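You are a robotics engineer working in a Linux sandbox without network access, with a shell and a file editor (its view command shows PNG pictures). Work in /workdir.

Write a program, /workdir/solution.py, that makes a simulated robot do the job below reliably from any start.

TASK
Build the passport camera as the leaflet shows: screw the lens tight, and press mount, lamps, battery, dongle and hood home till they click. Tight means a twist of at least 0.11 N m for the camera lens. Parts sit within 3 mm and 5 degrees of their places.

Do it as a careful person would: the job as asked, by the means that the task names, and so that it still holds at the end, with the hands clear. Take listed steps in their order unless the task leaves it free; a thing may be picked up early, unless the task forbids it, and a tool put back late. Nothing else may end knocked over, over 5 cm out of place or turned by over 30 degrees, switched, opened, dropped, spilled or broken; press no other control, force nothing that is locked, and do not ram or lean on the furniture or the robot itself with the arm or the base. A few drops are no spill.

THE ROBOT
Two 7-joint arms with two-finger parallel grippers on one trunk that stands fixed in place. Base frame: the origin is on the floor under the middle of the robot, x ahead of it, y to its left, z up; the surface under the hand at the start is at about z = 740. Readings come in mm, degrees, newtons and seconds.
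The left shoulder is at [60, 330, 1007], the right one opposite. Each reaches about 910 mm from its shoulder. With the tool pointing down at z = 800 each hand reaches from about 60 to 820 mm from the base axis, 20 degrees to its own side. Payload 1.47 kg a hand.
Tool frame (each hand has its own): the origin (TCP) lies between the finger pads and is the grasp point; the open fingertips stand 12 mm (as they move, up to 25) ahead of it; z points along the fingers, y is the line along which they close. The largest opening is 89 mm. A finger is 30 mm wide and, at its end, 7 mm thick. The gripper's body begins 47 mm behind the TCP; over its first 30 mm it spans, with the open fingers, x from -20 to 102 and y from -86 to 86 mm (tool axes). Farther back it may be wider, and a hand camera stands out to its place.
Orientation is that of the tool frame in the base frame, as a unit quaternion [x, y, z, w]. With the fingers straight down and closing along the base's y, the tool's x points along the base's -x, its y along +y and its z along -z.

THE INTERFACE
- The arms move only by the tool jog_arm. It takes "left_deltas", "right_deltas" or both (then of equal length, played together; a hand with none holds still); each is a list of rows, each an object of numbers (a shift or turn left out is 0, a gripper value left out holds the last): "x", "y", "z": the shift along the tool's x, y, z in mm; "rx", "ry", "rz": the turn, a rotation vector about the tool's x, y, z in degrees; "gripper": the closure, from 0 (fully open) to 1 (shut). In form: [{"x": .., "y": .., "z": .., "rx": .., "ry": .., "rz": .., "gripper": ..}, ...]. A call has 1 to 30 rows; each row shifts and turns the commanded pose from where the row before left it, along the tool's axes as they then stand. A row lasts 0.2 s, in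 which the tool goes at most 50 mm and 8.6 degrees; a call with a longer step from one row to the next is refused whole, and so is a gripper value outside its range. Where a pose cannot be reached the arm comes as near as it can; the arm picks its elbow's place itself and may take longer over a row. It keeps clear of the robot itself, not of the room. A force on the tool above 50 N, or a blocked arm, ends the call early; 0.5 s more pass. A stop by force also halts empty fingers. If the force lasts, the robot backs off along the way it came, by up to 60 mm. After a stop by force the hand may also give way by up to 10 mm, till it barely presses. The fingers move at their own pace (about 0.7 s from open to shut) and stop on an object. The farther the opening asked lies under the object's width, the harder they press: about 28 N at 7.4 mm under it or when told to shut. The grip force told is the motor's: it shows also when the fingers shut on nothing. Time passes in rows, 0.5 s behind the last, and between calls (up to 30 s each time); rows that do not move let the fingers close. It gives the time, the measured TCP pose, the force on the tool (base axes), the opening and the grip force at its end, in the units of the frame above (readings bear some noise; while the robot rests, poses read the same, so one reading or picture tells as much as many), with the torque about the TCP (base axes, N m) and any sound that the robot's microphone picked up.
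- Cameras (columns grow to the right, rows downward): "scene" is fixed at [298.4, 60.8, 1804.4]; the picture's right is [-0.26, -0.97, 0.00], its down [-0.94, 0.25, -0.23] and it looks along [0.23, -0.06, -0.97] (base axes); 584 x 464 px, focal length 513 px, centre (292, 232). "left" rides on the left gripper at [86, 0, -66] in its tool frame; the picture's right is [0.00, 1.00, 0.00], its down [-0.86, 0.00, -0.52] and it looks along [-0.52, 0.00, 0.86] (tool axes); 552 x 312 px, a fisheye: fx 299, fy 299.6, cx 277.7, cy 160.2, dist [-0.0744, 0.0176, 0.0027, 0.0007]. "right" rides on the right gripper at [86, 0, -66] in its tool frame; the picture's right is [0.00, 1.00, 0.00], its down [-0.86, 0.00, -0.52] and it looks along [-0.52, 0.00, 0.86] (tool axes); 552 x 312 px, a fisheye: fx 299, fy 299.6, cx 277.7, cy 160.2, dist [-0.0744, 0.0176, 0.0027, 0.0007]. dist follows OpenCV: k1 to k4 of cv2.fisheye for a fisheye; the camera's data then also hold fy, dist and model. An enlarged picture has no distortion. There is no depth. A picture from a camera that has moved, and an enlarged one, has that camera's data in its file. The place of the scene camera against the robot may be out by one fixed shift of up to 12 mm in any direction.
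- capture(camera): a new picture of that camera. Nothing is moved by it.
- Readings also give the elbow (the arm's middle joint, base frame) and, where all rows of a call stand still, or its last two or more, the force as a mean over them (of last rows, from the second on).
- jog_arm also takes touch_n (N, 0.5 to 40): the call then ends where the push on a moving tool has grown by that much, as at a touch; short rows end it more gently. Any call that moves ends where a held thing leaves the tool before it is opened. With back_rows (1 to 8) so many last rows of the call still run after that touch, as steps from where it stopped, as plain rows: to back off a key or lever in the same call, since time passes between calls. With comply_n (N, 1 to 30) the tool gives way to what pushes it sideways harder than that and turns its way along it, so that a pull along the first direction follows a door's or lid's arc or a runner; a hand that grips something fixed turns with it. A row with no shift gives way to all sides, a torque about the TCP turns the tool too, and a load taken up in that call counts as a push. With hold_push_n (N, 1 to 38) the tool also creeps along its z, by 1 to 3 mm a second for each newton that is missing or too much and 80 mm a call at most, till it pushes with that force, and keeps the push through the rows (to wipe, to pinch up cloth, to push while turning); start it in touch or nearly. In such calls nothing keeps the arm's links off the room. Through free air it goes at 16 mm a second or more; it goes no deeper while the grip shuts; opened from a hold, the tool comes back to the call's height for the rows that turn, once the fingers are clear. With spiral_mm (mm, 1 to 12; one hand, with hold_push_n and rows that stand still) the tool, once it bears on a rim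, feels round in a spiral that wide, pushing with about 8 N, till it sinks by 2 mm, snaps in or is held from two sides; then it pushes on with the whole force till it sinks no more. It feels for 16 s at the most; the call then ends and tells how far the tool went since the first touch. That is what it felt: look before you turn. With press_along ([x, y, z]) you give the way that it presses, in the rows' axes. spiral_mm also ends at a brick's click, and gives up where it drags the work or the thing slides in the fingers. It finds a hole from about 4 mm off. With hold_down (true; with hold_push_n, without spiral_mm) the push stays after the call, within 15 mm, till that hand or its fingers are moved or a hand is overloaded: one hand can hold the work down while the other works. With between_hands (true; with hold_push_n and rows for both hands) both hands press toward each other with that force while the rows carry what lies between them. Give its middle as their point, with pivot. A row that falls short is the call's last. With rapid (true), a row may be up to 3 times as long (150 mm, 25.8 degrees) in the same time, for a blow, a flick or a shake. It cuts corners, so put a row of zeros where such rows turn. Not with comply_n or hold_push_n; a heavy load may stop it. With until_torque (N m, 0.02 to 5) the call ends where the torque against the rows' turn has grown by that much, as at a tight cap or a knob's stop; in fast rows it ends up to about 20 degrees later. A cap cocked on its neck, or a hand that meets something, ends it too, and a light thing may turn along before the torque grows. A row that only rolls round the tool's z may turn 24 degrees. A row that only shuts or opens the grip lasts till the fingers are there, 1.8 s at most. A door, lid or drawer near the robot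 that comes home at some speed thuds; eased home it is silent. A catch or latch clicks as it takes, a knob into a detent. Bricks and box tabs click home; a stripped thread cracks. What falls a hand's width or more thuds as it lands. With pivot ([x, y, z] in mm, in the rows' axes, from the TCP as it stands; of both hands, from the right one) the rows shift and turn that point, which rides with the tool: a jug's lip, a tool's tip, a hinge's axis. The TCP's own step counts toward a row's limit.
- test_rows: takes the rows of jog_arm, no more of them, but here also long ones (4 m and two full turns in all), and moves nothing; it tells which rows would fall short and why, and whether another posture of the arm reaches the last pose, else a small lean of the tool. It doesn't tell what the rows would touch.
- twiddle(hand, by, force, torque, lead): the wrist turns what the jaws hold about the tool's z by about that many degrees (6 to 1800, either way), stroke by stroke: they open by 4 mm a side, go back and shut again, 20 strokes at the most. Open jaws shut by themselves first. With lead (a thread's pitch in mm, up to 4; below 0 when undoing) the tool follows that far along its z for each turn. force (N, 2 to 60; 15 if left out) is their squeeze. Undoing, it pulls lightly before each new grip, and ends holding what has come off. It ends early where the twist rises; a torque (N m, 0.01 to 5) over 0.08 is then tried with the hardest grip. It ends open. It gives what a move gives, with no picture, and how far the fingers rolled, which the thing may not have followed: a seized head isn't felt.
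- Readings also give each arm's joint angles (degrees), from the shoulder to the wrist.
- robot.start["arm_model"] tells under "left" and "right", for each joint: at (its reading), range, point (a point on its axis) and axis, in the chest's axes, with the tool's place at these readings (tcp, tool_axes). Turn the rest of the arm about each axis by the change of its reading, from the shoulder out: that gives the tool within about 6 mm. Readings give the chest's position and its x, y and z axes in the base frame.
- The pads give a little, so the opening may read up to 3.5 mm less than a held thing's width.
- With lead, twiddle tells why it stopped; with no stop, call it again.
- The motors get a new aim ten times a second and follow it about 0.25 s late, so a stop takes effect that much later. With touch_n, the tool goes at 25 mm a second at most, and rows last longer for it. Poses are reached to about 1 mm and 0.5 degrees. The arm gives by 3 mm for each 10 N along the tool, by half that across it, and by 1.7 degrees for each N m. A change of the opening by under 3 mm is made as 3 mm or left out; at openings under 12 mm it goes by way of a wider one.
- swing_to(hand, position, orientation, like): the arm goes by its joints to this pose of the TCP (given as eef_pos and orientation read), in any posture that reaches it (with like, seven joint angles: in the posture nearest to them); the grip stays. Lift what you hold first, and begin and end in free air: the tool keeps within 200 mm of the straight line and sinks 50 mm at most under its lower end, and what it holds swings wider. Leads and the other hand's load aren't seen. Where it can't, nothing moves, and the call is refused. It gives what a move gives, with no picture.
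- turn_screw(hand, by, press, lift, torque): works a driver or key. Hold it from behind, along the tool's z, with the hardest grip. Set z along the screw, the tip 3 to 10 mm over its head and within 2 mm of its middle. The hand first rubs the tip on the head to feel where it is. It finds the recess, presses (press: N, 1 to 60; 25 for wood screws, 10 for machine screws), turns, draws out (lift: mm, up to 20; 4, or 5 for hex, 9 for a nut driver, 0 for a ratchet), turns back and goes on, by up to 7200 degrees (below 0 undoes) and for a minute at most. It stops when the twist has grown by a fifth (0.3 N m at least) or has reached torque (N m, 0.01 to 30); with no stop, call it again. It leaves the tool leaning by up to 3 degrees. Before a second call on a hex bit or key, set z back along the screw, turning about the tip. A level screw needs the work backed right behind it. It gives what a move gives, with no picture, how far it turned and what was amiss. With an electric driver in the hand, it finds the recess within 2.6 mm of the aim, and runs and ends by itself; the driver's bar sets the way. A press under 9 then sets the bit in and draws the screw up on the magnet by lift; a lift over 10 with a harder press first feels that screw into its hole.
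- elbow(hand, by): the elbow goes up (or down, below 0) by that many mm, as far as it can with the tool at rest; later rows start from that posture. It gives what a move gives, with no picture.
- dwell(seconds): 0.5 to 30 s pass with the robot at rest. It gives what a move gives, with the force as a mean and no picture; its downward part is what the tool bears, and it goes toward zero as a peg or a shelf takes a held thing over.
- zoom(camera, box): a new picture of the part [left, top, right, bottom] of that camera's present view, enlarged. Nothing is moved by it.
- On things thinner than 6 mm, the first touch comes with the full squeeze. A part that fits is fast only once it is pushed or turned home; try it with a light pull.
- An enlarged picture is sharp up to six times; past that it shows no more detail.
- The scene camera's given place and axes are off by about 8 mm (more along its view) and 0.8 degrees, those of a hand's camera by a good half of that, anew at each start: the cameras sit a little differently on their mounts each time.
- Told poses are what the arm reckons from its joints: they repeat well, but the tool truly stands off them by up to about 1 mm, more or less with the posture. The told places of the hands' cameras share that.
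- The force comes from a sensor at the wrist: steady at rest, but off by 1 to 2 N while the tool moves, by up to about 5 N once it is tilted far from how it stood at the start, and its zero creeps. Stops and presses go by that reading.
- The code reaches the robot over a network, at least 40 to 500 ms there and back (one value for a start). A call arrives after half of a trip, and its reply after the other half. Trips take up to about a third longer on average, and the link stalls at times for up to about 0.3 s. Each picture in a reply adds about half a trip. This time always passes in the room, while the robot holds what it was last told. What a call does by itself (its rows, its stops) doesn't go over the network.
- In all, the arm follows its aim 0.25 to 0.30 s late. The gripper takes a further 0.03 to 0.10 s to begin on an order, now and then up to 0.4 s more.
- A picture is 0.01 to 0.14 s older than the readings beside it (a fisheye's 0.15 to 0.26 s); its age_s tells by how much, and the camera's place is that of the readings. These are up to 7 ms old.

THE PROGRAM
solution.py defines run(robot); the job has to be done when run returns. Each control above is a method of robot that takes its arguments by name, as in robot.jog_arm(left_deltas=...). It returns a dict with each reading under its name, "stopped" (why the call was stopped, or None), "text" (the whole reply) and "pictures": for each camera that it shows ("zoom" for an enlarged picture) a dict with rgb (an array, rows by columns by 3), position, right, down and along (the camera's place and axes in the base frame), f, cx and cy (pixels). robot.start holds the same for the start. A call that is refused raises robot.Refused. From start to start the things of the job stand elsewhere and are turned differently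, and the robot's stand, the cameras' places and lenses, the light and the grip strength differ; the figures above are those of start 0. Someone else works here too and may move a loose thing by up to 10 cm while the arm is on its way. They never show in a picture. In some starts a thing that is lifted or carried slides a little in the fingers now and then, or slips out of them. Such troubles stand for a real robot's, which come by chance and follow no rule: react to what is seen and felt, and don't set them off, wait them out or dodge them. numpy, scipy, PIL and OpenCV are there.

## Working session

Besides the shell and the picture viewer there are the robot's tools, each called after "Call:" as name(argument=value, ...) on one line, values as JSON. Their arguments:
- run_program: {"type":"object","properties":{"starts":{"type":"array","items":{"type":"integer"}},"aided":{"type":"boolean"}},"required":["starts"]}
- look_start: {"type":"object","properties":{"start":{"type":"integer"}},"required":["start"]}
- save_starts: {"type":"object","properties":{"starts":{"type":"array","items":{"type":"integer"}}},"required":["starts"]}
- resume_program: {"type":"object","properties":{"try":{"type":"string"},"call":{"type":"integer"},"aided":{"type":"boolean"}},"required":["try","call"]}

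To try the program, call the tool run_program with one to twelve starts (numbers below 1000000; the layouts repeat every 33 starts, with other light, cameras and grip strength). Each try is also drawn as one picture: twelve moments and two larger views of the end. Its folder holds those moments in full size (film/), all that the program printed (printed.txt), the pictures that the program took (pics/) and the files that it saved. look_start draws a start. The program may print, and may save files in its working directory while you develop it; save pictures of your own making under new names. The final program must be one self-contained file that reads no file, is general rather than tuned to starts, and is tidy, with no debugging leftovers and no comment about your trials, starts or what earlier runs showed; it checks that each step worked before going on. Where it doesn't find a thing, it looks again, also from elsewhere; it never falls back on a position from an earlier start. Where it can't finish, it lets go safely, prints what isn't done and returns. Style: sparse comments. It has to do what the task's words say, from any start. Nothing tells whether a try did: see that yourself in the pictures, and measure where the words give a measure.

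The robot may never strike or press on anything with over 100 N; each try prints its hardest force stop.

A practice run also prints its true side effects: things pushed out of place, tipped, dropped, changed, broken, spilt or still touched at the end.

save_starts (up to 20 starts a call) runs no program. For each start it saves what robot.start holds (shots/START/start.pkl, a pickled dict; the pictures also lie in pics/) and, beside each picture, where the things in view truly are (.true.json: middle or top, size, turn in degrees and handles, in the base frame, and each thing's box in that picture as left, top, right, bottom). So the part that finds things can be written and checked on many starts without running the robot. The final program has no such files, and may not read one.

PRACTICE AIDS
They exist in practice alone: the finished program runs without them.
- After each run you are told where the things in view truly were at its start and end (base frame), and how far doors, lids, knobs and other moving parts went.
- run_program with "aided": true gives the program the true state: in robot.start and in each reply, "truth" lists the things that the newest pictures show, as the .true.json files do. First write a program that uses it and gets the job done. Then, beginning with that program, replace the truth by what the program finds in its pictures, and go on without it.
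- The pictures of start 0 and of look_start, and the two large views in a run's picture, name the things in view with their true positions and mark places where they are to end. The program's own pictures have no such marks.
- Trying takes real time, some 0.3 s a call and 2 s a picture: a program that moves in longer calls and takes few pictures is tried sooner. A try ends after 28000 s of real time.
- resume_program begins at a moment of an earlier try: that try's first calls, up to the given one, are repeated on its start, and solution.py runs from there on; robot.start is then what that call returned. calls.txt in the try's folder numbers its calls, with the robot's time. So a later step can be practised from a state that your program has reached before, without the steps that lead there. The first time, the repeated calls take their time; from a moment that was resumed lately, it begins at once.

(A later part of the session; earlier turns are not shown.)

```bash
cd /workdir && cat src/p4* src/p5*
```

```text
# ---------------------------------------------------------------- the table and what is on it

class Thing:
    def __init__(self, kind, pose, score=1.0):
        self.kind, self.pose, self.score = kind, pose, score

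    @property
    def middle(self):
        return self.pose([0, 0, PARTS[self.kind].middle])

    @property
    def bottom(self):
        return self.pose(POINTS[self.kind])[:, 2].min()

    def pieces(self):
        return [(look, self.pose(points)) for look, points in SHAPES[self.kind]]


def is_round(kind):
    return len(PARTS[kind].widths) == 1


def standing(kind, R, point, level):
    """The pose in which the part, turned by R, has its grip point over this point and rests at this level."""
    x, y, _ = point - R[:, 2] * PARTS[kind].middle
    return Pose(np.array([x, y, level - (POINTS[kind] @ R[2]).min()]), R)


def resting(kind, rest, point, level, step):
    R = rot(*rest)
    upright = abs(R[2, 2]) > 0.9
    span = 360 if not upright else step if is_round(kind) else 180
    return [standing(kind, rot(z=yaw) @ R, point, level) for yaw in range(0, span, step)]


def footprints(pieces):
    """Upright rounded boxes round the pieces: x, y, cos, sin, half sizes, radius, top."""
    boxes = []
    for _, points in pieces:
        if np.ptp(points[:, 2]) > 0.5:
            flat = np.float32(points[:, :2])
            (x, y), (a, b), turn = cv2.minAreaRect(flat)
            r = min(a, b) / 2 if cv2.contourArea(cv2.convexHull(flat)) < 0.82 * a * b else 0
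            boxes.append([x, y, np.cos(np.radians(turn)), np.sin(np.radians(turn)),
                          a / 2 - r, b / 2 - r, r, points[:, 2].max()])
    return np.reshape(boxes, (-1, 8))


def gaps(points, boxes):
    """Distance from each point to each box."""
    x, y, c, s, hx, hy, r, top = boxes.T
    dx, dy = points[:, :1] - x, points[:, 1:2] - y
    u, v = np.abs(dx * c + dy * s) - hx, np.abs(dy * c - dx * s) - hy
    flat = np.hypot(np.maximum(u, 0), np.maximum(v, 0)) + np.minimum(np.maximum(u, v), 0) - r
    up = points[:, 2:3] - top
    return np.hypot(np.maximum(flat, 0), np.maximum(up, 0)) + np.minimum(np.maximum(flat, up), 0)


def plan_grid(height):
    x, y = np.meshgrid(1039 - 2.0 * np.arange(400), 619 - 2.0 * np.arange(620), indexing="ij")
    return np.stack([x, y, np.full_like(x, height)], -1)


def shown(view, points, known=()):
    """Where the points lie in the picture, and which of them show there."""
    u = view.project(points)
    column, row = np.moveaxis(np.clip(np.rint(u), 0, view.size - 1).astype(int), -1, 0)
    hidden = cv2.dilate(view.paint([*view.front, *known], tuple(view.size)), np.ones((5, 5)))
    return u, (row, column), view.inside(u, 2) & (hidden[row, column] == 0)


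def plan_view(views, height):
    """The views merged into one from straight above, true at this height."""
    grid = plan_grid(height)
    rgb, best = np.tile(np.float32(TABLE_GREEN), (*grid.shape[:2], 1)), np.full(grid.shape[:2], np.inf)
    for view in views:
        u, _, seen = shown(view, grid)
        distance = norm(grid - view.camera.p)
        take = seen & (distance < best)
        rgb[take], best[take] = view.sample(u)[take], distance[take]
    return View(dict(rgb=rgb, position=[640, 0, height + 1e5], right=[0, -1, 0], down=[-1, 0, 0],
                     along=[0, 0, -1], f=5e4, cx=310, cy=200))


class World:
    def __init__(self):
        self.housing = None
        self.leaflet = []
        self.seated = []
        self.loose = []
        self.clutter = np.zeros((0, 8))

    def assembly(self, housing=None):
        housing = housing or self.housing
        return [Thing("housing", housing)] + [Thing(kind, housing @ at(*place)) for kind, place in self.seated]

    def pieces(self, things):
        return [piece for thing in things for piece in thing.pieces()]

    def obstacles(self, without=None):
        things = [t for t in self.assembly() + self.loose if t is not without]
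        return np.vstack([footprints(self.pieces(things) + self.leaflet), self.clutter])

    def level(self, point):
        x, y, _ = self.housing.inv()(point)
        return TABLE + 26 if abs(x) < 115 and abs(y) < 77.5 else TABLE

    def levels(self, thing):
        """The heights at which the thing may rest about where it was seen."""
        boxes = footprints(self.pieces(self.assembly()))
        under = gaps(thing.middle[None] * FLAT, boxes)[0] < 0.4 * min(PARTS[thing.kind].widths)
        rails = [TABLE + RAILS] * (thing.kind == "board")
        return sorted({*map(self.level, thing.middle + ring(25, 0, n=8)), *np.rint(boxes[under, 7]), *rails})

    def locate(self, view, thing):
        """Finds from close by how the thing lies: on one of its faces, or leaning on something."""
        kind, scene = thing.kind, dict(behind=self.pieces(self.assembly()), before=view.front)

        def fitted(poses, free):
            pose, score = match(view, kind, poses, 22)
            turning = 0 if is_round(kind) and abs(pose.R[2, 2]) > 0.9 else 4
            spread = np.array([3, 3, 4, 12, 12, turning] if free else [2, 2, 0.3, 0, 0, turning])
            pose, _ = fit_pose(view, kind, pose, spread, 5 if free else 2.5, **scene)
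            pose = by_pin_holes(view, kind, pose) if kind in ("board", "mount") else pose
            pose, share = fit_pose(view, kind, pose, 0.6 * spread, 1.5, **scene)
            unusual = abs(pose.R[2, 2] - rot(*PARTS[kind].rests[0])[2, 2]) > 0.7
            return share + min(score, 0.5) - 0.1 * unusual, Thing(kind, pose)

        flat = []
        for rest in PARTS[kind].rests:
            if not any(merit > 1.15 for merit, _ in flat):
                flat += [fitted(resting(kind, rest, thing.middle, level, 8), False) for level in self.levels(thing)]
        flat.sort(key=lambda fit: -fit[0])
        merit, best = flat[0]
        if merit <= 1.15:
            tilts = [rot(*axis) for angle in (20, 40) for axis in ring(angle, 0, n=8)]
            seeds = [[best.pose]] + [[standing(kind, R @ t.pose.R, t.middle, t.bottom) for R in tilts] for _, t in flat[:4]]
            top, leaning = max((fitted(poses, True) for poses in seeds), key=lambda fit: fit[0])
            if top > merit + 0.15 and leaning.pose.R[2] @ best.pose.R[2] < np.cos(np.radians(4.5)):
                merit, best = top, leaning
        if merit < 0.65:
            raise Setback(f"the {kind} is not where it was")
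        thing.pose = best.pose
        spots = self.clutter[:, :3] * [1, 1, 0]
        self.clutter = self.clutter[gaps(spots, footprints(thing.pieces())).min(1) > 9]

    def find_housing(self, views):
        poses = [at(600, 0, TABLE, yaw) for yaw in range(0, 360, 4)]
        guesses = [match(plan_view(views, TABLE + 28), "housing", poses, 300)[0], self.housing]
        fits = [fit_pose(view, "housing", pose, [4, 4, 0, 0, 0, 2], 6, before=self.pieces(self.assembly(pose)[1:]) + view.front)
                for pose in guesses if pose for view in views if shown(view, pose(ring(70, 26)))[2].mean() > 0.6]
        pose, share = max(fits, key=lambda fit: fit[1], default=(None, 0))
        if share < 0.55:
            raise Setback("the housing is not in sight")
        self.housing = pose

    def find_seat(self, view, place, base, cover=()):
        """Finds the housing anew from close by; gives the pose of a place on it, in line with the base part."""
        cover = [*view.front, *cover]
        housing, share = refit(view, "housing", self.housing, [3, 3, 0.7, 0, 0, 1], before=self.pieces(self.assembly()[1:]) + cover)
        if share < 0.35:
            raise Setback("the housing is not where it was")
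        self.housing = housing.moved((TABLE - housing.p[2]) * UP)
        seat, assembly = housing @ at(*place), self.assembly(housing)
        for rank, thing in enumerate(assembly[1:], 1):
            if thing.kind == base:
                pose, share = fit_pose(view, base, thing.pose, [1, 1, 2 if base == "lens" else 0.2, 0, 0, 0.5], 1.5,
                                       behind=self.pieces(assembly[:rank]), before=self.pieces(assembly[rank + 1:]) + cover)
                if share > 0.4:
                    seat = seat.moved((pose.p - thing.pose.p) * FLAT)
        return seat

    def find_leaflet(self, views):
        """Its foot is the long straight border with paper behind it and none before it."""
        plan = plan_view(views, TABLE)
        housing = plan.paint(Thing("housing", self.housing).pieces(), tuple(plan.size))
        housing = cv2.dilate(housing, np.ones((5, 5))) > 0
        paper = np.float32(plan.colours(1)["white"] * ~housing)
        bare = np.float32(np.maximum(plan.colours(1)["table"], housing))
        grid = np.moveaxis(np.mgrid[-180:200:2, -560:560:4, 0:1][..., 0], 0, -1)
        best = (0.3, None)
        for yaw in np.arange(-30, 30.1, 1.0):
            frame = at(800, 0, TABLE, yaw)
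            u = np.float32(plan.project(frame(grid)))
            behind, before = (cv2.blur(cv2.remap(m, u, None, cv2.INTER_LINEAR), (1, 5)) for m in (paper, bare))
            _, score, _, (j, i) = cv2.minMaxLoc(cv2.blur(behind[6:] * before[:-6], (85, 1)))
            if score > best[0]:
                best = (score, (frame, grid[i + 3, 0, 0], j, 1 - before[min(i + 8, len(grid) - 1)]))
        if best[1] is None:
            if self.leaflet:
                return
            raise Setback("the leaflet is not in sight")
        frame, foot, j, covered = best[1]
        right, left = (grid[0, j + s * np.cumsum(covered[j::s][:75] - 0.6).argmax(), 1] for s in (-1, 1))
        half = max(left - right, 380) / 2 + 8
        frame = frame @ at(foot, (left + right) / 2, 0)
        self.leaflet = [solid("mirror", frame(slab(95 - z / 4, half, z - 20, 95 + z / 4 - 10)),
                              frame(slab(95 - z / 4, half, z, 95 + z / 4 - 10))) for z in range(20, 300, 20)]

    def sightings(self, view, kind, known):
        """Blobs of the part's colour in one view that its shape fits."""
        part = PARTS[kind]
        colours = LOOKS[part.colour][0] + {"filter": ("teal",), "battery": ("yellow",)}.get(kind, ())
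        known = known + [piece for piece in self.pieces(self.assembly())
                         if piece[0] != "grey" and set(LOOKS[piece[0]][0] or colours) & set(colours)]
        free = view.paint(view.front + known, tuple(view.size)) == 0
        blur = 0.3 * min(part.widths) * view.shot["f"] / (view.camera.p[2] - TABLE)
        evidence = np.float32(sum(view.colours(1)[c] for c in colours) * free)
        _, patches, extents, _ = cv2.connectedComponentsWithStats(np.uint8(evidence > 0.5))
        blobs = cv2.GaussianBlur(evidence, (0, 0), blur)
        peaks = (blobs == cv2.dilate(blobs, np.ones((2 * int(2 * blur) + 1,) * 2))) & (blobs > 0.25)
        for row, column in np.argwhere(peaks):
            pixel = np.array([column, row])
            point = slide_to(view, np.append(view.camera.p[:2], TABLE + 10), pixel)
            level = self.level(point) + RAILS * (kind == "board")
            point = slide_to(view, point + UP * (level - TABLE), pixel)
            if 280 < point[0] < 990 and abs(point[1]) < 620 and view.inside(pixel, 2 * blur):
                pose, score = max((match(view, kind, resting(kind, rest, point, level, 30), 14, known)
                                   for rest in part.rests[:2 if self.seated else 1]), key=lambda m: m[1])
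                upright = abs(pose.R[2, 2] - rot(*part.rests[0])[2, 2]) < 0.1
                patch = patches[row, column]
                sprawling = patch and extents[patch, 2:4].max() > 2.2 * max(part.widths) * view.px_per_mm(point) * (1 + (kind == "dongle"))
                aside = norm((point - view.camera.p)[:2]) / 2000
                yield Thing(kind, pose, score - 0.15 * (not upright) - 0.5 * sprawling - aside)

    def find_parts(self, views):
        wanted = [kind for step in STEPS for kind, place in step if (kind, place) not in self.seated]
        seen = [thing for kind in set(wanted) for view in views for thing in self.sightings(view, kind, self.leaflet)]
        self.loose = []
        for thing in sorted(seen, key=lambda t: -t.score + 0.5 * (t.kind == "pod")):
            apart = all(norm((thing.middle - t.middle)[:2]) > 0.42 * (max(PARTS[t.kind].widths) + 22) for t in self.loose)
            if apart and thing.score > -0.1 and thing.kind in wanted:
                wanted.remove(thing.kind)
                self.loose.append(thing)

    def find_clutter(self, views):
        grid = plan_grid(TABLE + 5)[30:-20, 10:-10]
        known = self.pieces(self.assembly() + self.loose) + self.leaflet
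        bare, covered = np.zeros((2, *grid.shape[:2]))
        for view in views:
            _, pixels, seen = shown(view, grid, known)
            weight = seen / norm(grid - view.camera.p) ** 6
            table = view.colours(1)["table"][pixels]
            bare, covered = bare + weight * table, covered + weight * (1 - table)
        covered = cv2.morphologyEx(np.uint8(covered > 1.5 * bare), cv2.MORPH_OPEN, np.ones((2, 2)))
        spots = grid[::3, ::3][covered[::3, ::3] > 0]
        spots = spots[gaps(spots * [1, 1, 0], footprints(known)).min(1) > 7]
        boards = [t.middle for t in self.loose if t.kind == "board"]
        self.clutter = np.reshape([[x, y, 1, 0, 0, 0, 4, TABLE + (RAILS - 0.5 if any(norm(b - [x, y, z]) < 150 for b in boards) else 15)]
                                   for x, y, z in spots], (-1, 8))

    def update(self, views):
        self.find_housing(views)
        self.find_leaflet(views)
        self.find_parts(views)
        self.find_clutter(views)


def centred(grip, thing):
    """The thing's pose in the tool once the fingers have squared it and brought it between them."""
    hold, kind = grip.inv() @ thing.pose, thing.kind
    R, middle = hold.R, hold([0, 0, PARTS[kind].middle])
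    axes = [R[:, 2]] if is_round(kind) else [axis for axis in R.T if abs(axis[1]) < 0.7]
    for axis in axes:
        flat = axis * [1, 0, 1]
        R = rot(*np.degrees(np.cross(axis, flat / norm(flat)))) @ R
    return Pose(middle * [1, 0, 1] - R[:, 2] * PARTS[kind].middle, R)


# ---------------------------------------------------------------- planning

PITCHES = (0, 7, -7, 14, -14, 22, -22, 30, -30, 38, -38, 45, -45, 52, -52)
LOOK_RISE = 50.0
Plan = namedtuple("Plan", "cost arm grip width opening goal")


@lru_cache(None)
def hand_points(opening):
    """Points on the hand, each with the room that it needs."""
    t, h = tip(opening), opening / 2
    points = [(x, h + y, t - z, 0) for x in (-15, -7.5, 0, 7.5, 15) for y in (0, 7) for z in (0, 8)]
    points += [(x, h + y, t - z, 0.5) for x, y in ((15, 7), (-15, 7), (8, 14), (-8, 14)) for z in (10, 20, 32)]
    points += [(x, y, z, 5) for x in (-20, 20) for y, z in
               ((h + 20, t - 45), (h / 2 + 42, -38), (h * 0.7 + 56, -48), (h * 0.7 + 56, -68))]
    points += [(x, y, z, 8) for x, z in ((26, -47), (-26, -47), (38, -100), (-38, -100), (38, -150), (-38, -150))
               for y in (0, 26, 52)]
    points += [(x, y, z, 9) for x, z in ((-58, -88), (-58, -130), (75, -66), (88, -66), (102, -68), (112, -85), (112, -105))
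               for y in (0, 16)]
    points += [(x, y, z, 10) for r, depth in ((55, -195), (100, -250)) for x, y, z in ring(r, depth, n=12) if y > -1]
    return np.unique(np.vstack([points, np.multiply(points, [1, -1, 1, 1])]), axis=0)


def room(pose, points, boxes):
    """The room left between these points of the tool and the table, and each of the boxes near them."""
    placed = pose(points[:, :3])
    return np.append((gaps(placed, boxes) - points[:, 3:]).min(0), (placed[:, 2] - points[:, 3]).min() - TABLE)


def near(boxes, point, distance=170):
    """The boxes that a hand at this point could meet."""
    return boxes[gaps(np.array([[*point[:2], 0]]), boxes)[0] < np.where(boxes[:, 7] < TABLE + 16, 0.5, 1) * distance]


def spare_reach(arm, pose):
    wrist = pose.p - 246.8 * pose.R[:, 2] - arm.shoulder
    along = wrist @ pose.R[:, 2]
    return 649 - np.hypot(along, np.sqrt(max(wrist @ wrist - along ** 2, 0)) - 76)


def twist(arm, pose):
    """How far the last joint stands from its middle, roughly."""
    return wrap(yaw_pitch(pose.R)[0] - bearing(pose.p - arm.shoulder))


def strain(arm, pose, opening, boxes, rise):
    """How awkward a pose is; infinite where the hand cannot take it or rise from it."""
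    pitch, turn = abs(yaw_pitch(pose.R)[1]), abs(twist(arm, pose))
    spare = min(spare_reach(arm, pose), spare_reach(arm, pose.moved(rise * UP)))
    if spare < 5 or turn > 140 - 0.7 * pitch:
        return np.inf
    left = room(pose, hand_points(round(opening)), boxes)
    if left.min() < 0.3:
        return np.inf
    crowding = min(np.exp(-left / 3).sum(), 1.5 * np.exp(-left.min() / 3))
    return (turn / 110) ** 2 + 4 * np.exp((5 - spare) / 12) + 2 * crowding + pitch / 30


def tool_over(point, yaw, pitch, width, offset):
    """The pose with the fingertips' lowest edge at this point's height, their middle by offset up the slope from it."""
    R = pointing(yaw, pitch)
    anchor = R @ [-offset * np.sign(pitch), 0, tip(width)]
    lowest = R @ [-15 * np.sign(pitch), 0, tip(width)]
    return Pose(point - [anchor[0], anchor[1], lowest[2]], R)


def grips(thing):
    """The ways to take a thing: pose of the tool, width, and a cost."""
    part, R = PARTS[thing.kind], thing.pose.R
    upright = abs(R[2, 2]) > 0.9
    if is_round(thing.kind):
        sides = [(yaw, part.widths[0]) for yaw in (range(0, 180, 15) if upright else [bearing(R[:, 2])])]
    else:
        sides = [(bearing(R[:, i]) + 90, part.widths[i]) for i in (0, 1) if abs(R[2, i]) < 0.5]
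    lows = part.lows if R[2, 2] > 0.9 else [max(1.5, thing.middle[2] - thing.bottom - 10)]
    for (yaw, width), flip, pitch, (rank, low) in product(sides, (0, 180), PITCHES, enumerate(lows)):
        if abs(pitch) <= (part.lean + 20 if thing.kind == "board" else 60):
            offset = min(abs(pitch) * 15 / 35, 15)
            if thing.kind == "filter":
                # So low a ring slips out under the pads unless it lies near their lowest corner.
                offset, low = 10, max(low - 5 * np.sin(np.radians(abs(pitch))), 1.2)
            point = np.append(thing.middle[:2], thing.bottom + low)
            yield tool_over(point, yaw + flip, pitch, width, offset), width, rank + width / 25


def openings(width):
    return min(width + 14, OPEN), min(width + 7, OPEN)


def reachable_grips(arms, thing, world):
    boxes = near(world.obstacles(thing), thing.middle)
    for arm, (grip, width, cost) in product(arms, list(grips(thing))):
        for rank, opening in enumerate(openings(width)):
            extra = strain(arm, grip, opening, boxes, LOOK_RISE)
            if extra < np.inf and room(grip, hand_points(round(width)), boxes).min() > 0:
                yield Plan(cost + rank + extra + arm.reluctance(grip), arm, grip, width, opening, None)
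                break


def carried(hold):
    """The tool's pitches that bring a face of the held thing down, each with the thing's axes at yaw 0."""
    upright = np.degrees(np.arctan2(hold.R[0, 2], -hold.R[2, 2]))
    for pitch in wrap(upright + np.arange(0, 360, 90)):
        if abs(pitch) < 59:
            yield pitch, pointing(0, pitch) @ hold.R


def cheapest(options):
    return min(options, key=lambda plan: plan.cost, default=None)


def plan_seating(arms, thing, seat, world):
    """The best way to take the thing straight to its seat, or None."""
    part = PARTS[thing.kind]
    boxes = near(world.obstacles(thing), seat.p)
    known, best = {}, None
    for plan in sorted(reachable_grips(arms, thing, world), key=lambda plan: plan.cost):
        if best and plan.cost > best.cost:
            break
        hold = centred(plan.grip, thing)
        for pitch, R in carried(hold):
            if R[2, 2] < 0.9 or abs(pitch) > (part.lean if thing.pose.R[2, 2] > 0.7 else 59) + 0.1:
                continue
            fitting = bearing(seat.R[:, 0]) - bearing(R[:, 0])
            for yaw in range(0, 360, 15) if is_round(thing.kind) else (fitting, fitting + 180):
                goal = Pose(seat.p, rot(z=yaw) @ R)
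                tool = (goal @ hold.inv()).moved(part.drop * UP)
                key = (plan.arm.hand, round(yaw), round(pitch), round(tool.p[2]), plan.width)
                if key not in known:
                    known[key] = strain(plan.arm, tool, openings(plan.width)[1], boxes, part.rim + 14)
                cost = plan.cost + known[key] + abs(twist(plan.arm, tool) - twist(plan.arm, plan.grip)) / 200
                if cost < (best.cost if best else np.inf):
                    best = plan._replace(cost=cost, goal=goal)
    return best


def free_spots(world, thing, towards, count=5):
    """Bare places on the table, well apart, near this point."""
    spots = np.mgrid[380:680:20, -400:401:20, TABLE:TABLE + 1].reshape(3, -1).T
    gap = gaps(spots, world.obstacles(thing)).min(1)
    cost = norm(spots - towards) / 100 + np.maximum(110 - gap, 0) / 12 + 100 * (gap < 45)
    chosen = []
    for spot in spots[np.argsort(cost)]:
        if all(norm(spot - other) > 90 for other in chosen):
            chosen.append(spot)
            if len(chosen) == count:
                break
    return chosen


def way_out(world, thing):
    """The shift along the ground that brings the thing farthest from what stands round it."""
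    boxes = world.obstacles(thing)
    boxes, start = boxes[boxes[:, 7] > thing.bottom + 3], thing.middle * FLAT
    return max(ring(40, 0, n=16), key=lambda way: np.minimum(gaps(start + np.outer([0.3, 0.6, 1], way), boxes).min(1), 70).sum())


def settings_down(plan, thing, spot, boxes):
    """The ways to set the gripped thing down on a spot, resting on a face, each with a cost."""
    hold = centred(plan.grip, thing)
    for _, R in carried(hold):
        for yaw in range(0, 360, 30):
            goal = standing(thing.kind, rot(z=yaw) @ R, spot, TABLE)
            tool = (goal @ hold.inv()).moved((PARTS[thing.kind].drop * (thing.kind == "board") + 0.5) * UP)
            cost = strain(plan.arm, tool, plan.width + 14, boxes, 30)
            if cost < np.inf and not (thing.kind == "dongle" and abs(R[2, 2]) > 0.5):
                yield plan._replace(cost=plan.cost + cost + abs(twist(plan.arm, tool) - twist(plan.arm, plan.grip)) / 200, goal=goal)


def plan_relay(arms, takers, thing, seat, world):
    """The best way to set the thing down where it can be taken anew for its seat, or None."""
    starts = sorted(reachable_grips(takers, thing, world), key=lambda plan: plan.cost)
    kinds = {}
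    for plan in starts:
        kinds.setdefault((plan.arm.hand, round(yaw_pitch(plan.grip.R)[1])), plan)
    others, best = copy(world), None
    for spot in free_spots(world, thing, np.array([520, (thing.middle[1] + 2 * seat.p[1]) / 3, TABLE])):
        boxes, outcomes = near(world.obstacles(thing), spot), {}
        for plan in kinds.values():
            for option in settings_down(plan, thing, spot, boxes):
                axes = option.goal.R[:, 2] if is_round(thing.kind) else option.goal.R[:, ::2].ravel()
                outcomes.setdefault(tuple(np.rint(axes * 1.4).astype(int)), []).append(option)
        for option in map(cheapest, outcomes.values()):
            moved = Thing(thing.kind, option.goal)
            others.loose = [t for t in world.loose if t is not thing]
            onward = plan_seating(arms, moved, seat, others)
            righted = moved.pose.R[2, 2] > thing.pose.R[2, 2] + 0.5
            cost = option.cost + (onward.cost if onward else 30 if righted else np.inf)
            if cost < (best.cost if best else np.inf):
                best = option._replace(cost=cost)
    return best


def plan_touch(arms, point, width, world, without=None):
    """The best arm and pose to bring the fingertips to this point; spread ones slide off unless they stand upright."""
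    boxes = near(world.obstacles(without), point)
    options = [Plan(strain(arm, pose.moved(2 * UP), width, boxes, 25) + arm.reluctance(pose) + abs(pitch) * width / 25,
                    arm, pose, width, width, None)
               for yaw, pitch in product(range(0, 360, 15), PITCHES[:11])
               for pose in [tool_over(point, yaw, pitch, width, 15)] for arm in arms]
    return cheapest(plan for plan in options if plan.cost < np.inf)


def sweep(arm, a, b, step=36.0, turn=7.0):
    """Poses from a to b, eased at both ends, turning the way that the last joint allows."""
    (yaw, pitch), (end_yaw, end_pitch) = yaw_pitch(a.R), yaw_pitch(b.R)
    swing = twist(arm, b) - twist(arm, a) + wrap(bearing(b.p - arm.shoulder) - bearing(a.p - arm.shoulder))
    rest, end_rest = rotvec(pointing(yaw, pitch).T @ a.R), rotvec(pointing(end_yaw, end_pitch).T @ b.R)
    length = max(norm(b.p - a.p) / step, (np.hypot(swing, end_pitch - pitch) + norm(end_rest - rest)) / turn)
    if length < 0.002:
        return []
    weights = np.r_[0.35, 0.7, np.ones(int(np.ceil(max(length - 2.1, 0)))), 0.7, 0.35] if length > 0.7 else np.ones(1)
    return [Pose(a.p + s * (b.p - a.p), pointing(yaw + s * swing, pitch + s * (end_pitch - pitch))
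                 @ rot(*rest + s * (end_rest - rest))) for s in np.cumsum(weights) / weights.sum()]


def route(arm, start, goal, points, boxes):
    """Corners of a way from start to goal: up, across clear of everything, and down."""
    def raised(pose, z):
        while z > pose.p[2] and spare_reach(arm, pose.moved((z - pose.p[2]) * UP)) < 3:
            z -= 5
        return pose.moved(max(z - pose.p[2], 0) * UP)

    def drawn_in(pose, z, pull):
        return Pose(np.array([min(pose.p[0], max(pose.p[0] - pull, 400)), pose.p[1], z]), pose.R)

    boxes = boxes[(boxes[:, 7] > TABLE + 16)]
    least = min(2, spare_reach(arm, start) - 1.5)
    ways = sorted(product(range(0, 260, 12), (0, 50, 110, 200)), key=lambda o: o[0] + 0.45 * o[1])
    for floor, (rise, pull) in product((41, 15), ways):
        below = np.vstack([boxes, [600, 0, 1, 0, 900, 900, 0, TABLE + floor]])
        z = max(start.p[2], goal.p[2]) + rise
        corners = [raised(start, z), drawn_in(start, z, pull), drawn_in(goal, z, pull), raised(goal, z)]
        if all(spare_reach(arm, pose) > least and room(pose, points, below).min() > 8
               for a, b in zip(corners, corners[1:]) for pose in [a, *sweep(arm, a, b, 14, 7)]):
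            return [*corners, goal]
    raise Shortfall("no clear way there")
```

```bash
cd /workdir && cat src/p3* dev.py lg.sh
```

```text
# ---------------------------------------------------------------- vision

def tone(rgb):
    rgb = np.asarray(rgb, np.float32) + 12
    logs = np.log(rgb)
    return np.stack([logs[..., 0] - logs[..., 1], logs[..., 2] - logs[..., 1], np.log(rgb.mean(-1))], -1)


def classify(rgb):
    """For each colour, how likely each pixel is of it."""
    seen = tone(rgb)
    odds = {}
    for name, shades in COLOURS.items():
        widths = [np.float32([s[3], 1.5 * s[3], 30]) / 100 for s in shades]
        odds[name] = sum((1 + (((seen - tone(s[:3])) / w) ** 2).sum(-1) / 9) ** -6 / w[0] ** 2
                         for s, w in zip(shades, widths))
    total = sum(odds.values())
    return {name: o / total for name, o in odds.items()}


def white_balance(views):
    grid = np.mgrid[350:720:8, -520:520:8, TABLE:TABLE + 1].reshape(3, -1).T
    seen = []
    for view in views:
        u = view.project(grid)
        column, row = np.rint(u[view.inside(u, 30)]).astype(int).T
        seen.append(view.rgb[row, column][view.paint(view.front, tuple(view.size))[row, column] == 0])
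    return np.array(TABLE_GREEN) / np.median(np.vstack(seen), 0)


class View:
    """A picture, with the corrected pose of its camera and what the hand hides in it."""

    def __init__(self, shot, offset=None, gain=1.0):
        self.shot = shot
        axes = Rotation.from_matrix(np.array([shot["right"], shot["down"], shot["along"]]).T).as_matrix()
        self.told = Pose(np.array(shot["position"], float), axes)
        self.camera = self.told if offset is None else self.told @ offset
        self.rgb = cv2.GaussianBlur(shot["rgb"].astype(np.float32), (0, 0), 0.7) * np.float32(gain)
        self.size = np.array(self.rgb.shape[1::-1])
        self.tool = None
        self.front = []
        self.classes = {}

    def project(self, points, camera=None):
        camera, shot = camera or self.camera, self.shot
        d = (points - camera.p) @ camera.R
        if "dist" in shot:
            r = norm(d[..., :2]) + 1e-9
            t = np.arctan2(r, d[..., 2])
            scale = t * (1 + sum(k * t ** (2 * i + 2) for i, k in enumerate(shot["dist"]))) / r
        else:
            scale = 1 / np.maximum(d[..., 2], 5.0)
        focal = [shot["f"], shot.get("fy", shot["f"])]
        return d[..., :2] * scale[..., None] * focal + [shot["cx"] - 0.5, shot["cy"] - 0.5]

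    def px_per_mm(self, point):
        return self.shot["f"] / norm(point - self.camera.p)

    def inside(self, pixels, margin=0):
        return ((pixels >= margin) & (pixels <= self.size - 1 - margin)).all(-1)

    def sample(self, pixels):
        pixels = pixels.astype(np.float32)
        return cv2.remap(self.rgb, pixels[..., 0], pixels[..., 1], cv2.INTER_LINEAR, borderMode=cv2.BORDER_REPLICATE)

    def colours(self, shrink):
        if shrink not in self.classes:
            small = cv2.resize(self.rgb, None, fx=1 / shrink, fy=1 / shrink, interpolation=cv2.INTER_AREA)
            self.classes[shrink] = classify(small)
        return self.classes[shrink]

    def pieces(self, shape, pose):
        """The pieces of a thing in the base frame, in the order in which they cover each other."""
        placed = [(look, pose(points)) for look, points in shape]
        height = pose.inv()(self.camera.p)[2]
        return placed[::-1] if height < shape[0][1][:, 2].max() else placed

    def paint(self, pieces, size, shrink=1, corner=(0, 0)):
        """Each pixel's piece, counted from 1."""
        canvas = np.zeros(size[::-1], np.uint8)
        for number, (_, points) in enumerate(pieces, 1):
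            pixels = np.clip((self.project(points) + 0.5) / shrink - 0.5 - corner, -3000, 3000)
            cv2.fillConvexPoly(canvas, cv2.convexHull(np.rint(pixels * 16).astype(np.int32)), number, shift=4)
        return canvas


def outline(view, shape, pose, behind=(), before=()):
    """Points on the thing's visible edges, their directions and the colour step across them."""
    own = view.pieces(shape, pose)
    pieces = [*behind, *own, *before]
    canvas = view.paint(pieces, tuple(view.size))
    shade = np.array([LOOKS[look][1] or (np.nan,) * 3 for look in ["table"] + [look for look, _ in pieces]], float)
    found = [np.zeros((0, 9))]
    for number, (look, points) in enumerate(own, len(behind) + 1):
        pixels = view.project(points)
        hull = cv2.convexHull(pixels.astype(np.float32), returnPoints=False)[:, 0]
        a, b = hull, np.roll(hull, -1)
        lengths = norm(pixels[b] - pixels[a])
        ends = np.cumsum(lengths)
        if ends[-1] < 12 or look == "mirror":
            continue
        along = np.linspace(0, ends[-1], int(np.clip(ends[-1] / 9, 10, 160)), endpoint=False) + 0.5
        i = np.searchsorted(ends, along)
        share = (1 - (ends[i] - along) / lengths[i])[:, None]
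        spot = points[a[i]] * (1 - share) + points[b[i]] * share
        way = points[b[i]] - points[a[i]]
        way /= norm(way)[:, None]
        u, n = across(view.project, spot, way)
        keep = view.inside(u, 5)
        spot, way, u, n = spot[keep], way[keep], u[keep], n[keep]
        inner, outer = (canvas[tuple(np.rint(u + s * n).astype(int).T[::-1])] for s in (-2, 2))
        step = shade[inner] - shade[outer]
        keep = (inner == number) & (outer < number) & (norm(step) > 35)
        found.append(np.c_[pose.inv()(spot), way @ pose.R, step][keep])
    found = np.vstack(found)
    return found[:, :3], found[:, 3:6], found[:, 6:] / norm(found[:, 6:])[:, None]


def across(project, points, ways):
    u = project(points)
    t = project(points + 0.1 * ways) - u
    return u, np.c_[t[:, 1], -t[:, 0]] / (norm(t)[:, None] + 1e-12)


def seek_edges(view, u, n, steps, reach):
    """How far out along n the strongest edge of the wanted colour step lies, and whether there is one."""
    s = np.arange(-reach - 1.5, reach + 1.6, 0.5)
    line = u[:, None] + n[:, None] * s[:, None]
    side = n[:, None, ::-1] * [1, -1]
    profile = sum(view.sample(line + k * side) for k in (-1.5, 0, 1.5)) / 3
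    slope = np.einsum("ijk,ik->ij", profile[:, :-2] - profile[:, 2:], steps)
    i, rows = slope[:, 1:-1].argmax(1) + 1, np.arange(len(u))
    a, b, c = (slope[rows, i + k] for k in (-1, 0, 1))
    offset = s[i + 1] + 0.5 * np.clip(0.5 * (a - c) / (a - 2 * b + c - 1e-6), -1, 1)
    return offset, (b > 4) & (b >= a) & (b >= c) & view.inside(u + n * offset[:, None], 2)


def fit_edges(edges, project, spread, reaches):
    """Finds the parameters (zero at the start, likely within spread) that lay a model on the edges seen.

    edges(x) lists (view, points, ways, steps); project(x, view, points) gives pixels.
    Returns the parameters and the share of the model's edge points that then lie on an edge."""
    spread = np.maximum(spread, 1e-4)
    x, share = np.zeros(len(spread)), 0.0
    for reach in reaches:
        slopes, misses, count = [], [], 0
        for view, points, ways, steps in edges(x):
            if len(points):
                u, n = across(lambda p: project(x, view, p), points, ways)
                offset, ok = seek_edges(view, u, n, steps, reach)
                moved = [((project(x + d, view, points) - u) * n).sum(1) / 0.01 for d in np.eye(len(x)) * 0.01]
                slopes.append(np.transpose(moved)[ok])
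                misses.append(offset[ok])
                count += len(points)
        if count < 12:
            return x, 0.0
        J, miss, d = np.vstack(slopes), np.concatenate(misses), np.zeros(len(x))
        for scale in np.geomspace(reach, max(0.5, reach / 6), 12):
            w = 1 / (1 + ((J @ d - miss) / scale) ** 2) ** 2 / (3 * scale) ** 2
            d = np.linalg.solve(J.T @ (J * w[:, None]) + np.diag(spread ** -2.0), J.T @ (w * miss) - x / spread ** 2)
        x, share = x + d, (np.abs(J @ d - miss) < 1.5).sum() / count
    return x, share


def narrowing(reach):
    return [*np.geomspace(max(reach, 4), 3, 5), 2.5]


def fit_pose(view, kind, pose, spread, reach, axes=np.eye(3), behind=(), before=()):
    """Refines a thing's pose by shifts along and turns about the given axes; reach is in mm."""
    def place(x):
        return pose.moved(axes @ x[:3]).turned(rot(*axes @ x[3:]))

    x, share = fit_edges(lambda x: [(view, *outline(view, SHAPES[kind], place(x), behind, before))],
                         lambda x, v, points: v.project(place(x)(points)),
                         np.array(spread, float), narrowing(reach * view.px_per_mm(pose.p)))
    return place(x), share


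def refit(view, kind, pose, spread, **scene):
    """Fits a thing that should lie at this pose, searching wider if it doesn't show there."""
    best = fit_pose(view, kind, pose, spread, 4, **scene)
    for reach in (8, 13):
        if best[1] < 0.7:
            wider = fit_pose(view, kind, pose, np.multiply(spread, reach / 4), reach, **scene)
            best = wider if wider[1] > best[1] + 0.17 else best
    return best


def finger_edges(width):
    t, half = tip(width), 0.5075 * width
    lines = [((15.3, 2.6, -0.9), (15.3, 6, -0.9)), ((15.3, 7.1, -1), (15.3, 7.1, -11)),
             ((-12, 0, 0.3), (11, 0, 0.3)), ((-15.7, 0, -25), (-15.7, 0, -4)),
             ((7.1, 14.2, -11), (7.1, 14.2, -29))]
    points, ways = [], []
    for s in (1, -1):
        for line in lines:
            a, b = (np.array(line) + [0, half, t]) * [1, s, 1]
            points.append(np.linspace(a, b, 12))
            ways.append(np.tile(s * (b - a) / norm(b - a), (12, 1)))
    return np.vstack(points), np.vstack(ways), np.full((120, 3), -0.577)


def calibrate(views, widths):
    """The camera's true pose in its told frame, from where the fingers show."""
    def offset(x):
        return Pose(x[:3], rot(*x[3:]))

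    x, share = fit_edges(lambda x: [(v, *finger_edges(w)) for v, w in zip(views, widths)],
                         lambda x, v, points: v.project(v.tool(points), v.told @ offset(x)),
                         np.array([4, 4, 4, 0.4, 0.4, 0.4]), [80, 60, 45, 30, 20, 12, 8, 5, 3, 3])
    return offset(x), share


def match(view, kind, poses, radius, known=()):
    """Slides each pose's picture over the view, up to radius mm; gives the best pose and its score."""
    shape, start = SHAPES[kind], poses[0].p
    girth = np.ptp(POINTS[kind], axis=0).max()
    shrink = int(np.clip(view.px_per_mm(start) * girth / 45, 1, 8))
    colours, scale = view.colours(shrink), view.px_per_mm(start) / shrink
    size = colours["table"].shape[::-1]
    seen = np.float32(view.paint([*view.front, *known], size, shrink) == 0)
    slide, rim = int(radius * scale) + 1, max(2, int(0.15 * girth * scale))
    main = PARTS[kind].colour if kind in PARTS else "grey"
    pad = slide + int(2 * girth * scale) + rim
    maps = {look: np.pad((sum(colours[c] for c in LOOKS[look][0]) - 0.5) * seen, pad)
            for look in {look for look, _ in shape} if LOOKS[look][0]}
    best = (-np.inf, 0.0, poses[0])
    for pose in poses:
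        pieces = view.pieces(shape, pose)
        pixels = view.project(pose(POINTS[kind])) / shrink
        low, high = pixels.min(0).astype(int) - rim, pixels.max(0).astype(int) + rim + 1
        x0, y0 = low - slide + pad
        x1, y1 = high + slide + pad
        if min(x0, y0) < 0 or x1 > size[0] + 2 * pad or y1 > size[1] + 2 * pad:
            continue
        canvas = view.paint(pieces, tuple(high - low), shrink, low)
        looks = np.array([""] + [look for look, _ in pieces])[canvas]
        around = (cv2.dilate(canvas, cv2.getStructuringElement(cv2.MORPH_ELLIPSE, (2 * rim + 1,) * 2)) > 0) & (canvas == 0)
        total = -cv2.matchTemplate(np.maximum(maps[main][y0:y1, x0:x1], 0), np.float32(around), cv2.TM_CCORR)
        for look, chance in maps.items():
            total += cv2.matchTemplate(chance[y0:y1, x0:x1], np.float32(looks == look), cv2.TM_CCORR)
        _, top, _, where = cv2.minMaxLoc(total)
        if top > best[0]:
            middle = pose(POINTS[kind].mean(0))
            goal = view.project(middle) + (np.array(where) - slide) * shrink
            best = (top, 2 * top / np.isin(looks, list(maps)).sum(), pose.moved(slide_to(view, middle, goal) - middle))
    return best[2], best[1]


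def slide_to(view, point, pixel):
    """The point at the same height that shows at this pixel."""
    for _ in range(6):
        u = view.project(point + np.array([[0, 0, 0], [1, 0, 0], [0, 1, 0]]))
        step = np.linalg.lstsq((u[1:] - u[0]).T, pixel - u[0], rcond=None)[0]
        point = point + np.append(np.clip(step, -150, 150), 0)
    return point


def by_pin_holes(view, kind, pose):
    """The square plate's pose, turned by a quarter if its holes lie on the other diagonal."""
    top = SHAPES[kind][0][1][:, 2].max()

    def contrast(plate):
        hole, face = (np.array([view.sample(view.project(plate(ring(r, top, s, s)))[None])[0] for s in (19, -19)])
                      for r in (2, 5))
        return norm(hole - np.median(face, 1, keepdims=True)).mean()

    return max((pose, pose @ at(0, 0, 0, 90)), key=contrast)


# ================================================================ DEV ONLY
import sys, pickle, time, traceback, base64, zlib, builtins
np.set_printoptions(precision=1, suppress=True, linewidth=200)
_LOG = open('log.txt', 'w')
_REC = open('recs.pkl', 'wb')
_D = dict(n=0, t=0, truth=[], recs=[], states={}, depth=0, views=[], job=None)
RESUME = None
_KIND = {'camera housing': 'housing', 'sensor board': 'board', 'lens filter': 'filter', 'lens mount': 'mount', 'camera lens': 'lens', 'lens hood': 'hood', 'iris emitter': 'emitter', 'flash pod': 'pod', 'camera battery': 'battery', 'signing dongle': 'dongle'}
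def log(*a): builtins.print(' ' * _D['depth'], *a, file=_LOG, flush=True)
def print(*a):
    log('PRINT', *a); builtins.print(f"[{_D['n']}]", *a)
_BLANK = np.zeros((2, 2, 3), np.uint8)
def enc(o):
    if isinstance(o, Pose): return ('#Pose', o.p, o.R)
    if isinstance(o, Thing): return ('#Thing', enc(o.__dict__))
    if isinstance(o, World): return ('#World', enc(o.__dict__))
    if isinstance(o, View): return ('#View', enc({k: v for k, v in o.__dict__.items() if k not in ('rgb', 'classes')}))
    if isinstance(o, Arm):
        d = enc({k: v for k, v in o.__dict__.items() if k != 'robot'})
        if d['wide']: d['wide'][1]['shot'] = dict(d['wide'][1]['shot'], rgb=_BLANK)
        return ('#Arm', d)
    if isinstance(o, Job): return ('#Job', enc({k: v for k, v in o.__dict__.items() if k != 'robot'}))
    if isinstance(o, dict): return {k: enc(v) for k, v in o.items()}
    if isinstance(o, (list, tuple)) and not hasattr(o, '_fields'): return type(o)(enc(v) for v in o)
    if hasattr(o, '_fields'): return None
    return o.copy() if isinstance(o, np.ndarray) and o.size < 1000 else o
def dec(o):
    if isinstance(o, tuple) and o and isinstance(o[0], str) and o[0][:1] == '#':
        if o[0] == '#Pose': return Pose(o[1], o[2])
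        x = object.__new__(globals()[o[0][1:]]); x.__dict__.update(dec(o[1]))
        if o[0] == '#View':
            x.classes = {}; x.rgb = cv2.GaussianBlur(x.shot['rgb'].astype(np.float32), (0, 0), 0.7) * np.float32(getattr(x, 'gain', 1))
        return x
    if isinstance(o, dict): return {k: dec(v) for k, v in o.items()}
    if isinstance(o, (list, tuple)): return type(o)(dec(v) for v in o)
    return o
def fmt(o):
    if isinstance(o, Pose):
        y, p = yaw_pitch(o.R)
        return f"<{o.p[0]:.1f},{o.p[1]:.1f},{o.p[2]:.1f} " + (f"y{wrap(y):.0f} p{p:.0f}>" if o.R[2, 2] < -0.3 else f"yaw{bearing(o.R[:,0]):.1f} z{o.R[2,2]:.3f}>")
    if isinstance(o, Thing): return f"{o.kind}{fmt(o.pose)}"
    if isinstance(o, Arm): return o.hand[0].upper()
    if isinstance(o, Plan): return f"Plan({o.cost:.1f} {o.arm.hand[0]} {fmt(o.grip)} w{o.width} o{o.opening:.0f} -> {fmt(o.goal)})"
    if isinstance(o, (View, Job, World)): return ''
    if isinstance(o, (float, np.floating)): return f"{o:.2f}"
    if isinstance(o, (list, tuple)): return '(' + ' '.join(fmt(v) for v in o[:6]) + ')'
    return str(o).replace('\n', ' ')[:70]
def true_near(kind, p):
    c = [t for t in _D['truth'] if _KIND.get(t['name']) == kind]
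    if not c: return ''
    t = min(c, key=lambda t: norm(np.array(t['centre']) - p))
    return f"TRUE {t['centre']} yaw{t['yaw']} tilt{t['tilt']} z{t['foot_top_z']}"
_call = Arm.call
def call(self, name, **k):
    _D['n'] += 1
    rows = k.get(self.hand + '_deltas')
    d = f"{len(rows)}r" + ''.join(f" g{(1 - r['gripper']) * OPEN:.0f}" for r in rows if 'gripper' in r) if rows else ''
    d += ''.join(f" {a}={fmt(b)}" for a, b in k.items() if 'deltas' not in a and a not in ('hand', 'like', 'press_along', 'orientation', 'camera'))
    orig = getattr(self.robot, name); got = []
    class R:
        Refused = self.robot.Refused
    def f(**kk):
        got.append(orig(**kk)); return got[0]
    rb = self.robot; r = R(); setattr(r, name, f); self.robot = r
    try:
        return _call(self, name, **k)
    finally:
        self.robot = rb
        if got:
            r = got[0]; _D['t'] = r.get('time_s', _D['t']); _D['last'] = r
            if r.get('truth'):
                for t in r['truth']:
                    old = [o for o in _D['truth'] if o['name'] == t['name']]
                    if len(old) < sum(o['name'] == t['name'] for o in r['truth']) or (t['name'] in ('flash pod', 'iris emitter') and _D.get('names') != [o['name'] for o in r['truth']]): continue
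                    o = min(old, key=lambda o: norm(np.subtract(o['centre'], t['centre'])))
                    dd = norm(np.subtract(o['centre'], t['centre']))
                    if (self.held is None or t['name'] == 'camera housing' or dd > 9) and (dd > 5 or t['name'] == 'camera housing' and dd > 1.8 or abs(t['tilt'] - o['tilt']) > 8) and not (self.held and norm(t['centre'] - (self.pose @ self.held.pose)(POINTS[self.held.kind].mean(0))) < 14):
                        log(f"!! MOVED {t['name']} {o['centre']} yaw{o['yaw']} -> {t['centre']} yaw{t['yaw']} tilt{t['tilt']}")
                _D['truth'] = r['truth']; _D['names'] = [o['name'] for o in r['truth']]
            h = self.hand
            s = ''
            if h + '_eef_pos' in r:
                s = f"{fmt(self.pose)} w{self.width} F{r[h + '_ft_force']}"
                if name in ('swing_to', 'twiddle') or abs(self.joints[[2, 4]]).max() > 60 or abs(self.joints[6]) > 140: s += f" J{np.round(self.joints).astype(int)}"
            known = ('time_s', 'left_', 'right_', 'chest', 'truth', 'left joints', 'right joints')
            extra = ' | '.join(l.strip() for l in r.get('text', '').split('\n') if l.strip() and not l.strip().startswith(known)) if name not in ('zoom', 'capture') else ''
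            extra = extra.replace("the force on the tool changed by as much as was asked; the commanded pose now lies on the row's line, as far along as the tool got", 'TOUCH')
            extra = re.sub(r'stops so far[^|]*\|?|; the commanded pose is now the measured one|stopped in row |\((left|right) hand\)', '', extra)
            log(f"#{_D['n']} {_D['t']:.0f}s {h[0].upper()} {name} {d} => {s} {extra[:330]}")
        else: log(f"#{_D['n']} {name} {d} REFUSED")
Arm.call = call
_look = Arm.look
def look(self, *a, **k):
    v = _look(self, *a, **k); v.hand = self.hand; v.n = _D['n']; v.offset = self.offset; v.owner = self.hand; v.gain = 1 if self.gain is None else self.gain; v.width = self.width; _D['views'].append(v); return v
Arm.look = look
def trace(owner, name, after=None, record=False, quiet=False):
    f = getattr(owner, name, None) if owner else globals().get(name)
    if f is None: return
    def g(*a, **k):
        if not quiet: log(f"{name}({' '.join(fmt(x) for x in a)})")
        rec = None
        if record:
            job = _D['job']; rec = dict(name=name, n=_D['n'], args=enc(a[1:]), job=enc(job) if job else None, truth=_D['truth']); nv = len(_D['views'])
        _D['depth'] += 1; t0 = time.process_time(); out = None
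        try:
            out = f(*a, **k)
            if out is not None or after: log(f"{name + ' ' if quiet else ''}-> {fmt(out)} {after(out, *a) if after else ''}" + (f" cpu{time.process_time() - t0:.1f}" if time.process_time() - t0 > 1.5 else ''))
            return out
        except Setback as e:
            log(f"SETBACK in {name}: {e}"); raise
        except Exception:
            log(traceback.format_exc()); raise
        finally:
            _D['depth'] -= 1
            if rec:
                for v in _D['views'][nv:]: v.gain = (lambda g: 1 if g is None else g)(next(x for x in _D['job'].arms if x.hand == v.hand).gain)
                rec.update(views=enc(_D['views'][nv:]), out=enc(out), after=enc(_D['job']), truth_after=_D['truth']); pickle.dump(rec, _REC); _REC.flush(); del _D['views'][nv:]
    setattr(owner, name, g) if owner else globals().__setitem__(name, g)
def _survey(out, job, *a):
    w = job.world
    return f"housing {fmt(w.housing)} loose " + ' '.join(f"{t.kind[:3]}({t.middle[0]:.0f},{t.middle[1]:.0f}):{t.score:.2f}" for t in w.loose) + f" clutter {len(w.clutter)}"
trace(Job, 'survey', _survey, True)
trace(Job, 'examine', lambda o, j, arm, t, *a: fmt(t) + true_near(t.kind, t.pose.p), True)
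trace(Job, 'sight', lambda o, j, arm, *a: f"hold {fmt(arm.held.pose)} at {fmt(arm.pose @ arm.held.pose)} {true_near(arm.held.kind, arm.pose.p)} housing {fmt(j.world.housing)} {true_near('housing', 0)}", True)
trace(Job, 'press', None, True)
trace(Job, 'screw', None, True)
trace(Arm, 'enclosed')
trace(Job, 'choose', quiet=True)
for n in ('drag', 'draw_near', 'take', 'set_down', 'put_aside', 'insert', 'empty_hands', 'park', 'prepare'): trace(Job, n)
trace(Arm, 'calibrate', lambda o, a: f"{fmt(a.offset.p)} {rotvec(a.offset.R)}")
_fp = fit_pose
def fit_pose(view, kind, pose, *a, **k):
    out = _fp(view, kind, pose, *a, **k)
    if _D.get('live') and sys._getframe(1).f_code.co_name != 'fitted': log(f"fit {kind} moved {out[0].p - pose.p} turn {rotvec(out[0].R @ pose.R.T)} share {out[1]:.2f}")
    return out
_install = Job.install
def install(self):
    _D['states'][_D['n']] = enc(self); pickle.dump(dict(states=_D['states']), open('log.pkl', 'wb'))
    kind, place = self.pending or max(self.remaining()[0], key=lambda item: self.world.housing(item[1])[0])
    log(f"==== INSTALL {kind} {np.round(place)} after call {_D['n']}")
    _install(self)
    log(f"==== DONE {kind}", true_near(kind, self.world.housing(place)), 'want', self.world.housing(place), true_near('housing', 0))
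Job.install = install
_init = Job.__init__
def init(self, robot):
    _D['job'] = self; _D['live'] = True
    if RESUME:
        n, st = pickle.loads(zlib.decompress(base64.b64decode(RESUME)))
        self.__dict__.update(dec(st).__dict__); _D['n'] = n; self.robot = robot
        self.sounds = Counter(self.sounds)
        for a in self.arms: a.robot = robot; a.sounds = self.sounds
        def once(): del self.survey, self.empty_hands
        self.survey = once; self.empty_hands = lambda: None
    else: _init(self, robot)
Job.__init__ = init
_enc = enc
def enc(o):
    if isinstance(o, Job): return ('#Job', _enc({k: v for k, v in o.__dict__.items() if k != 'robot' and not callable(v)}))
    return _enc(o)
_run = run
def run(robot):
    try: _run(robot)
    except BaseException:
        log(traceback.format_exc()); builtins.print(traceback.format_exc()[-250:])
    finally:
        import resource; log('maxrss', resource.getrusage(0).ru_maxrss // 1024)
        builtins.print('calls', _D['n'], 'time', _D['t'])
#!/bin/bash
# lg.sh RUN : digest of logs
for d in runs/$1*; do echo "## $d $(tail -1 $d/printed.txt | cut -c1-80)"; grep -n "PRINT\|!!\|Traceback\|Error\|REFUSED\|left the tool\|thud\|crack\|above 50\|blocked\|set_down(\|spiral_mm" $d/log.txt | sed 's/  */ /g' | cut -c1-${2:-190} | head -${3:-25}; done
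```

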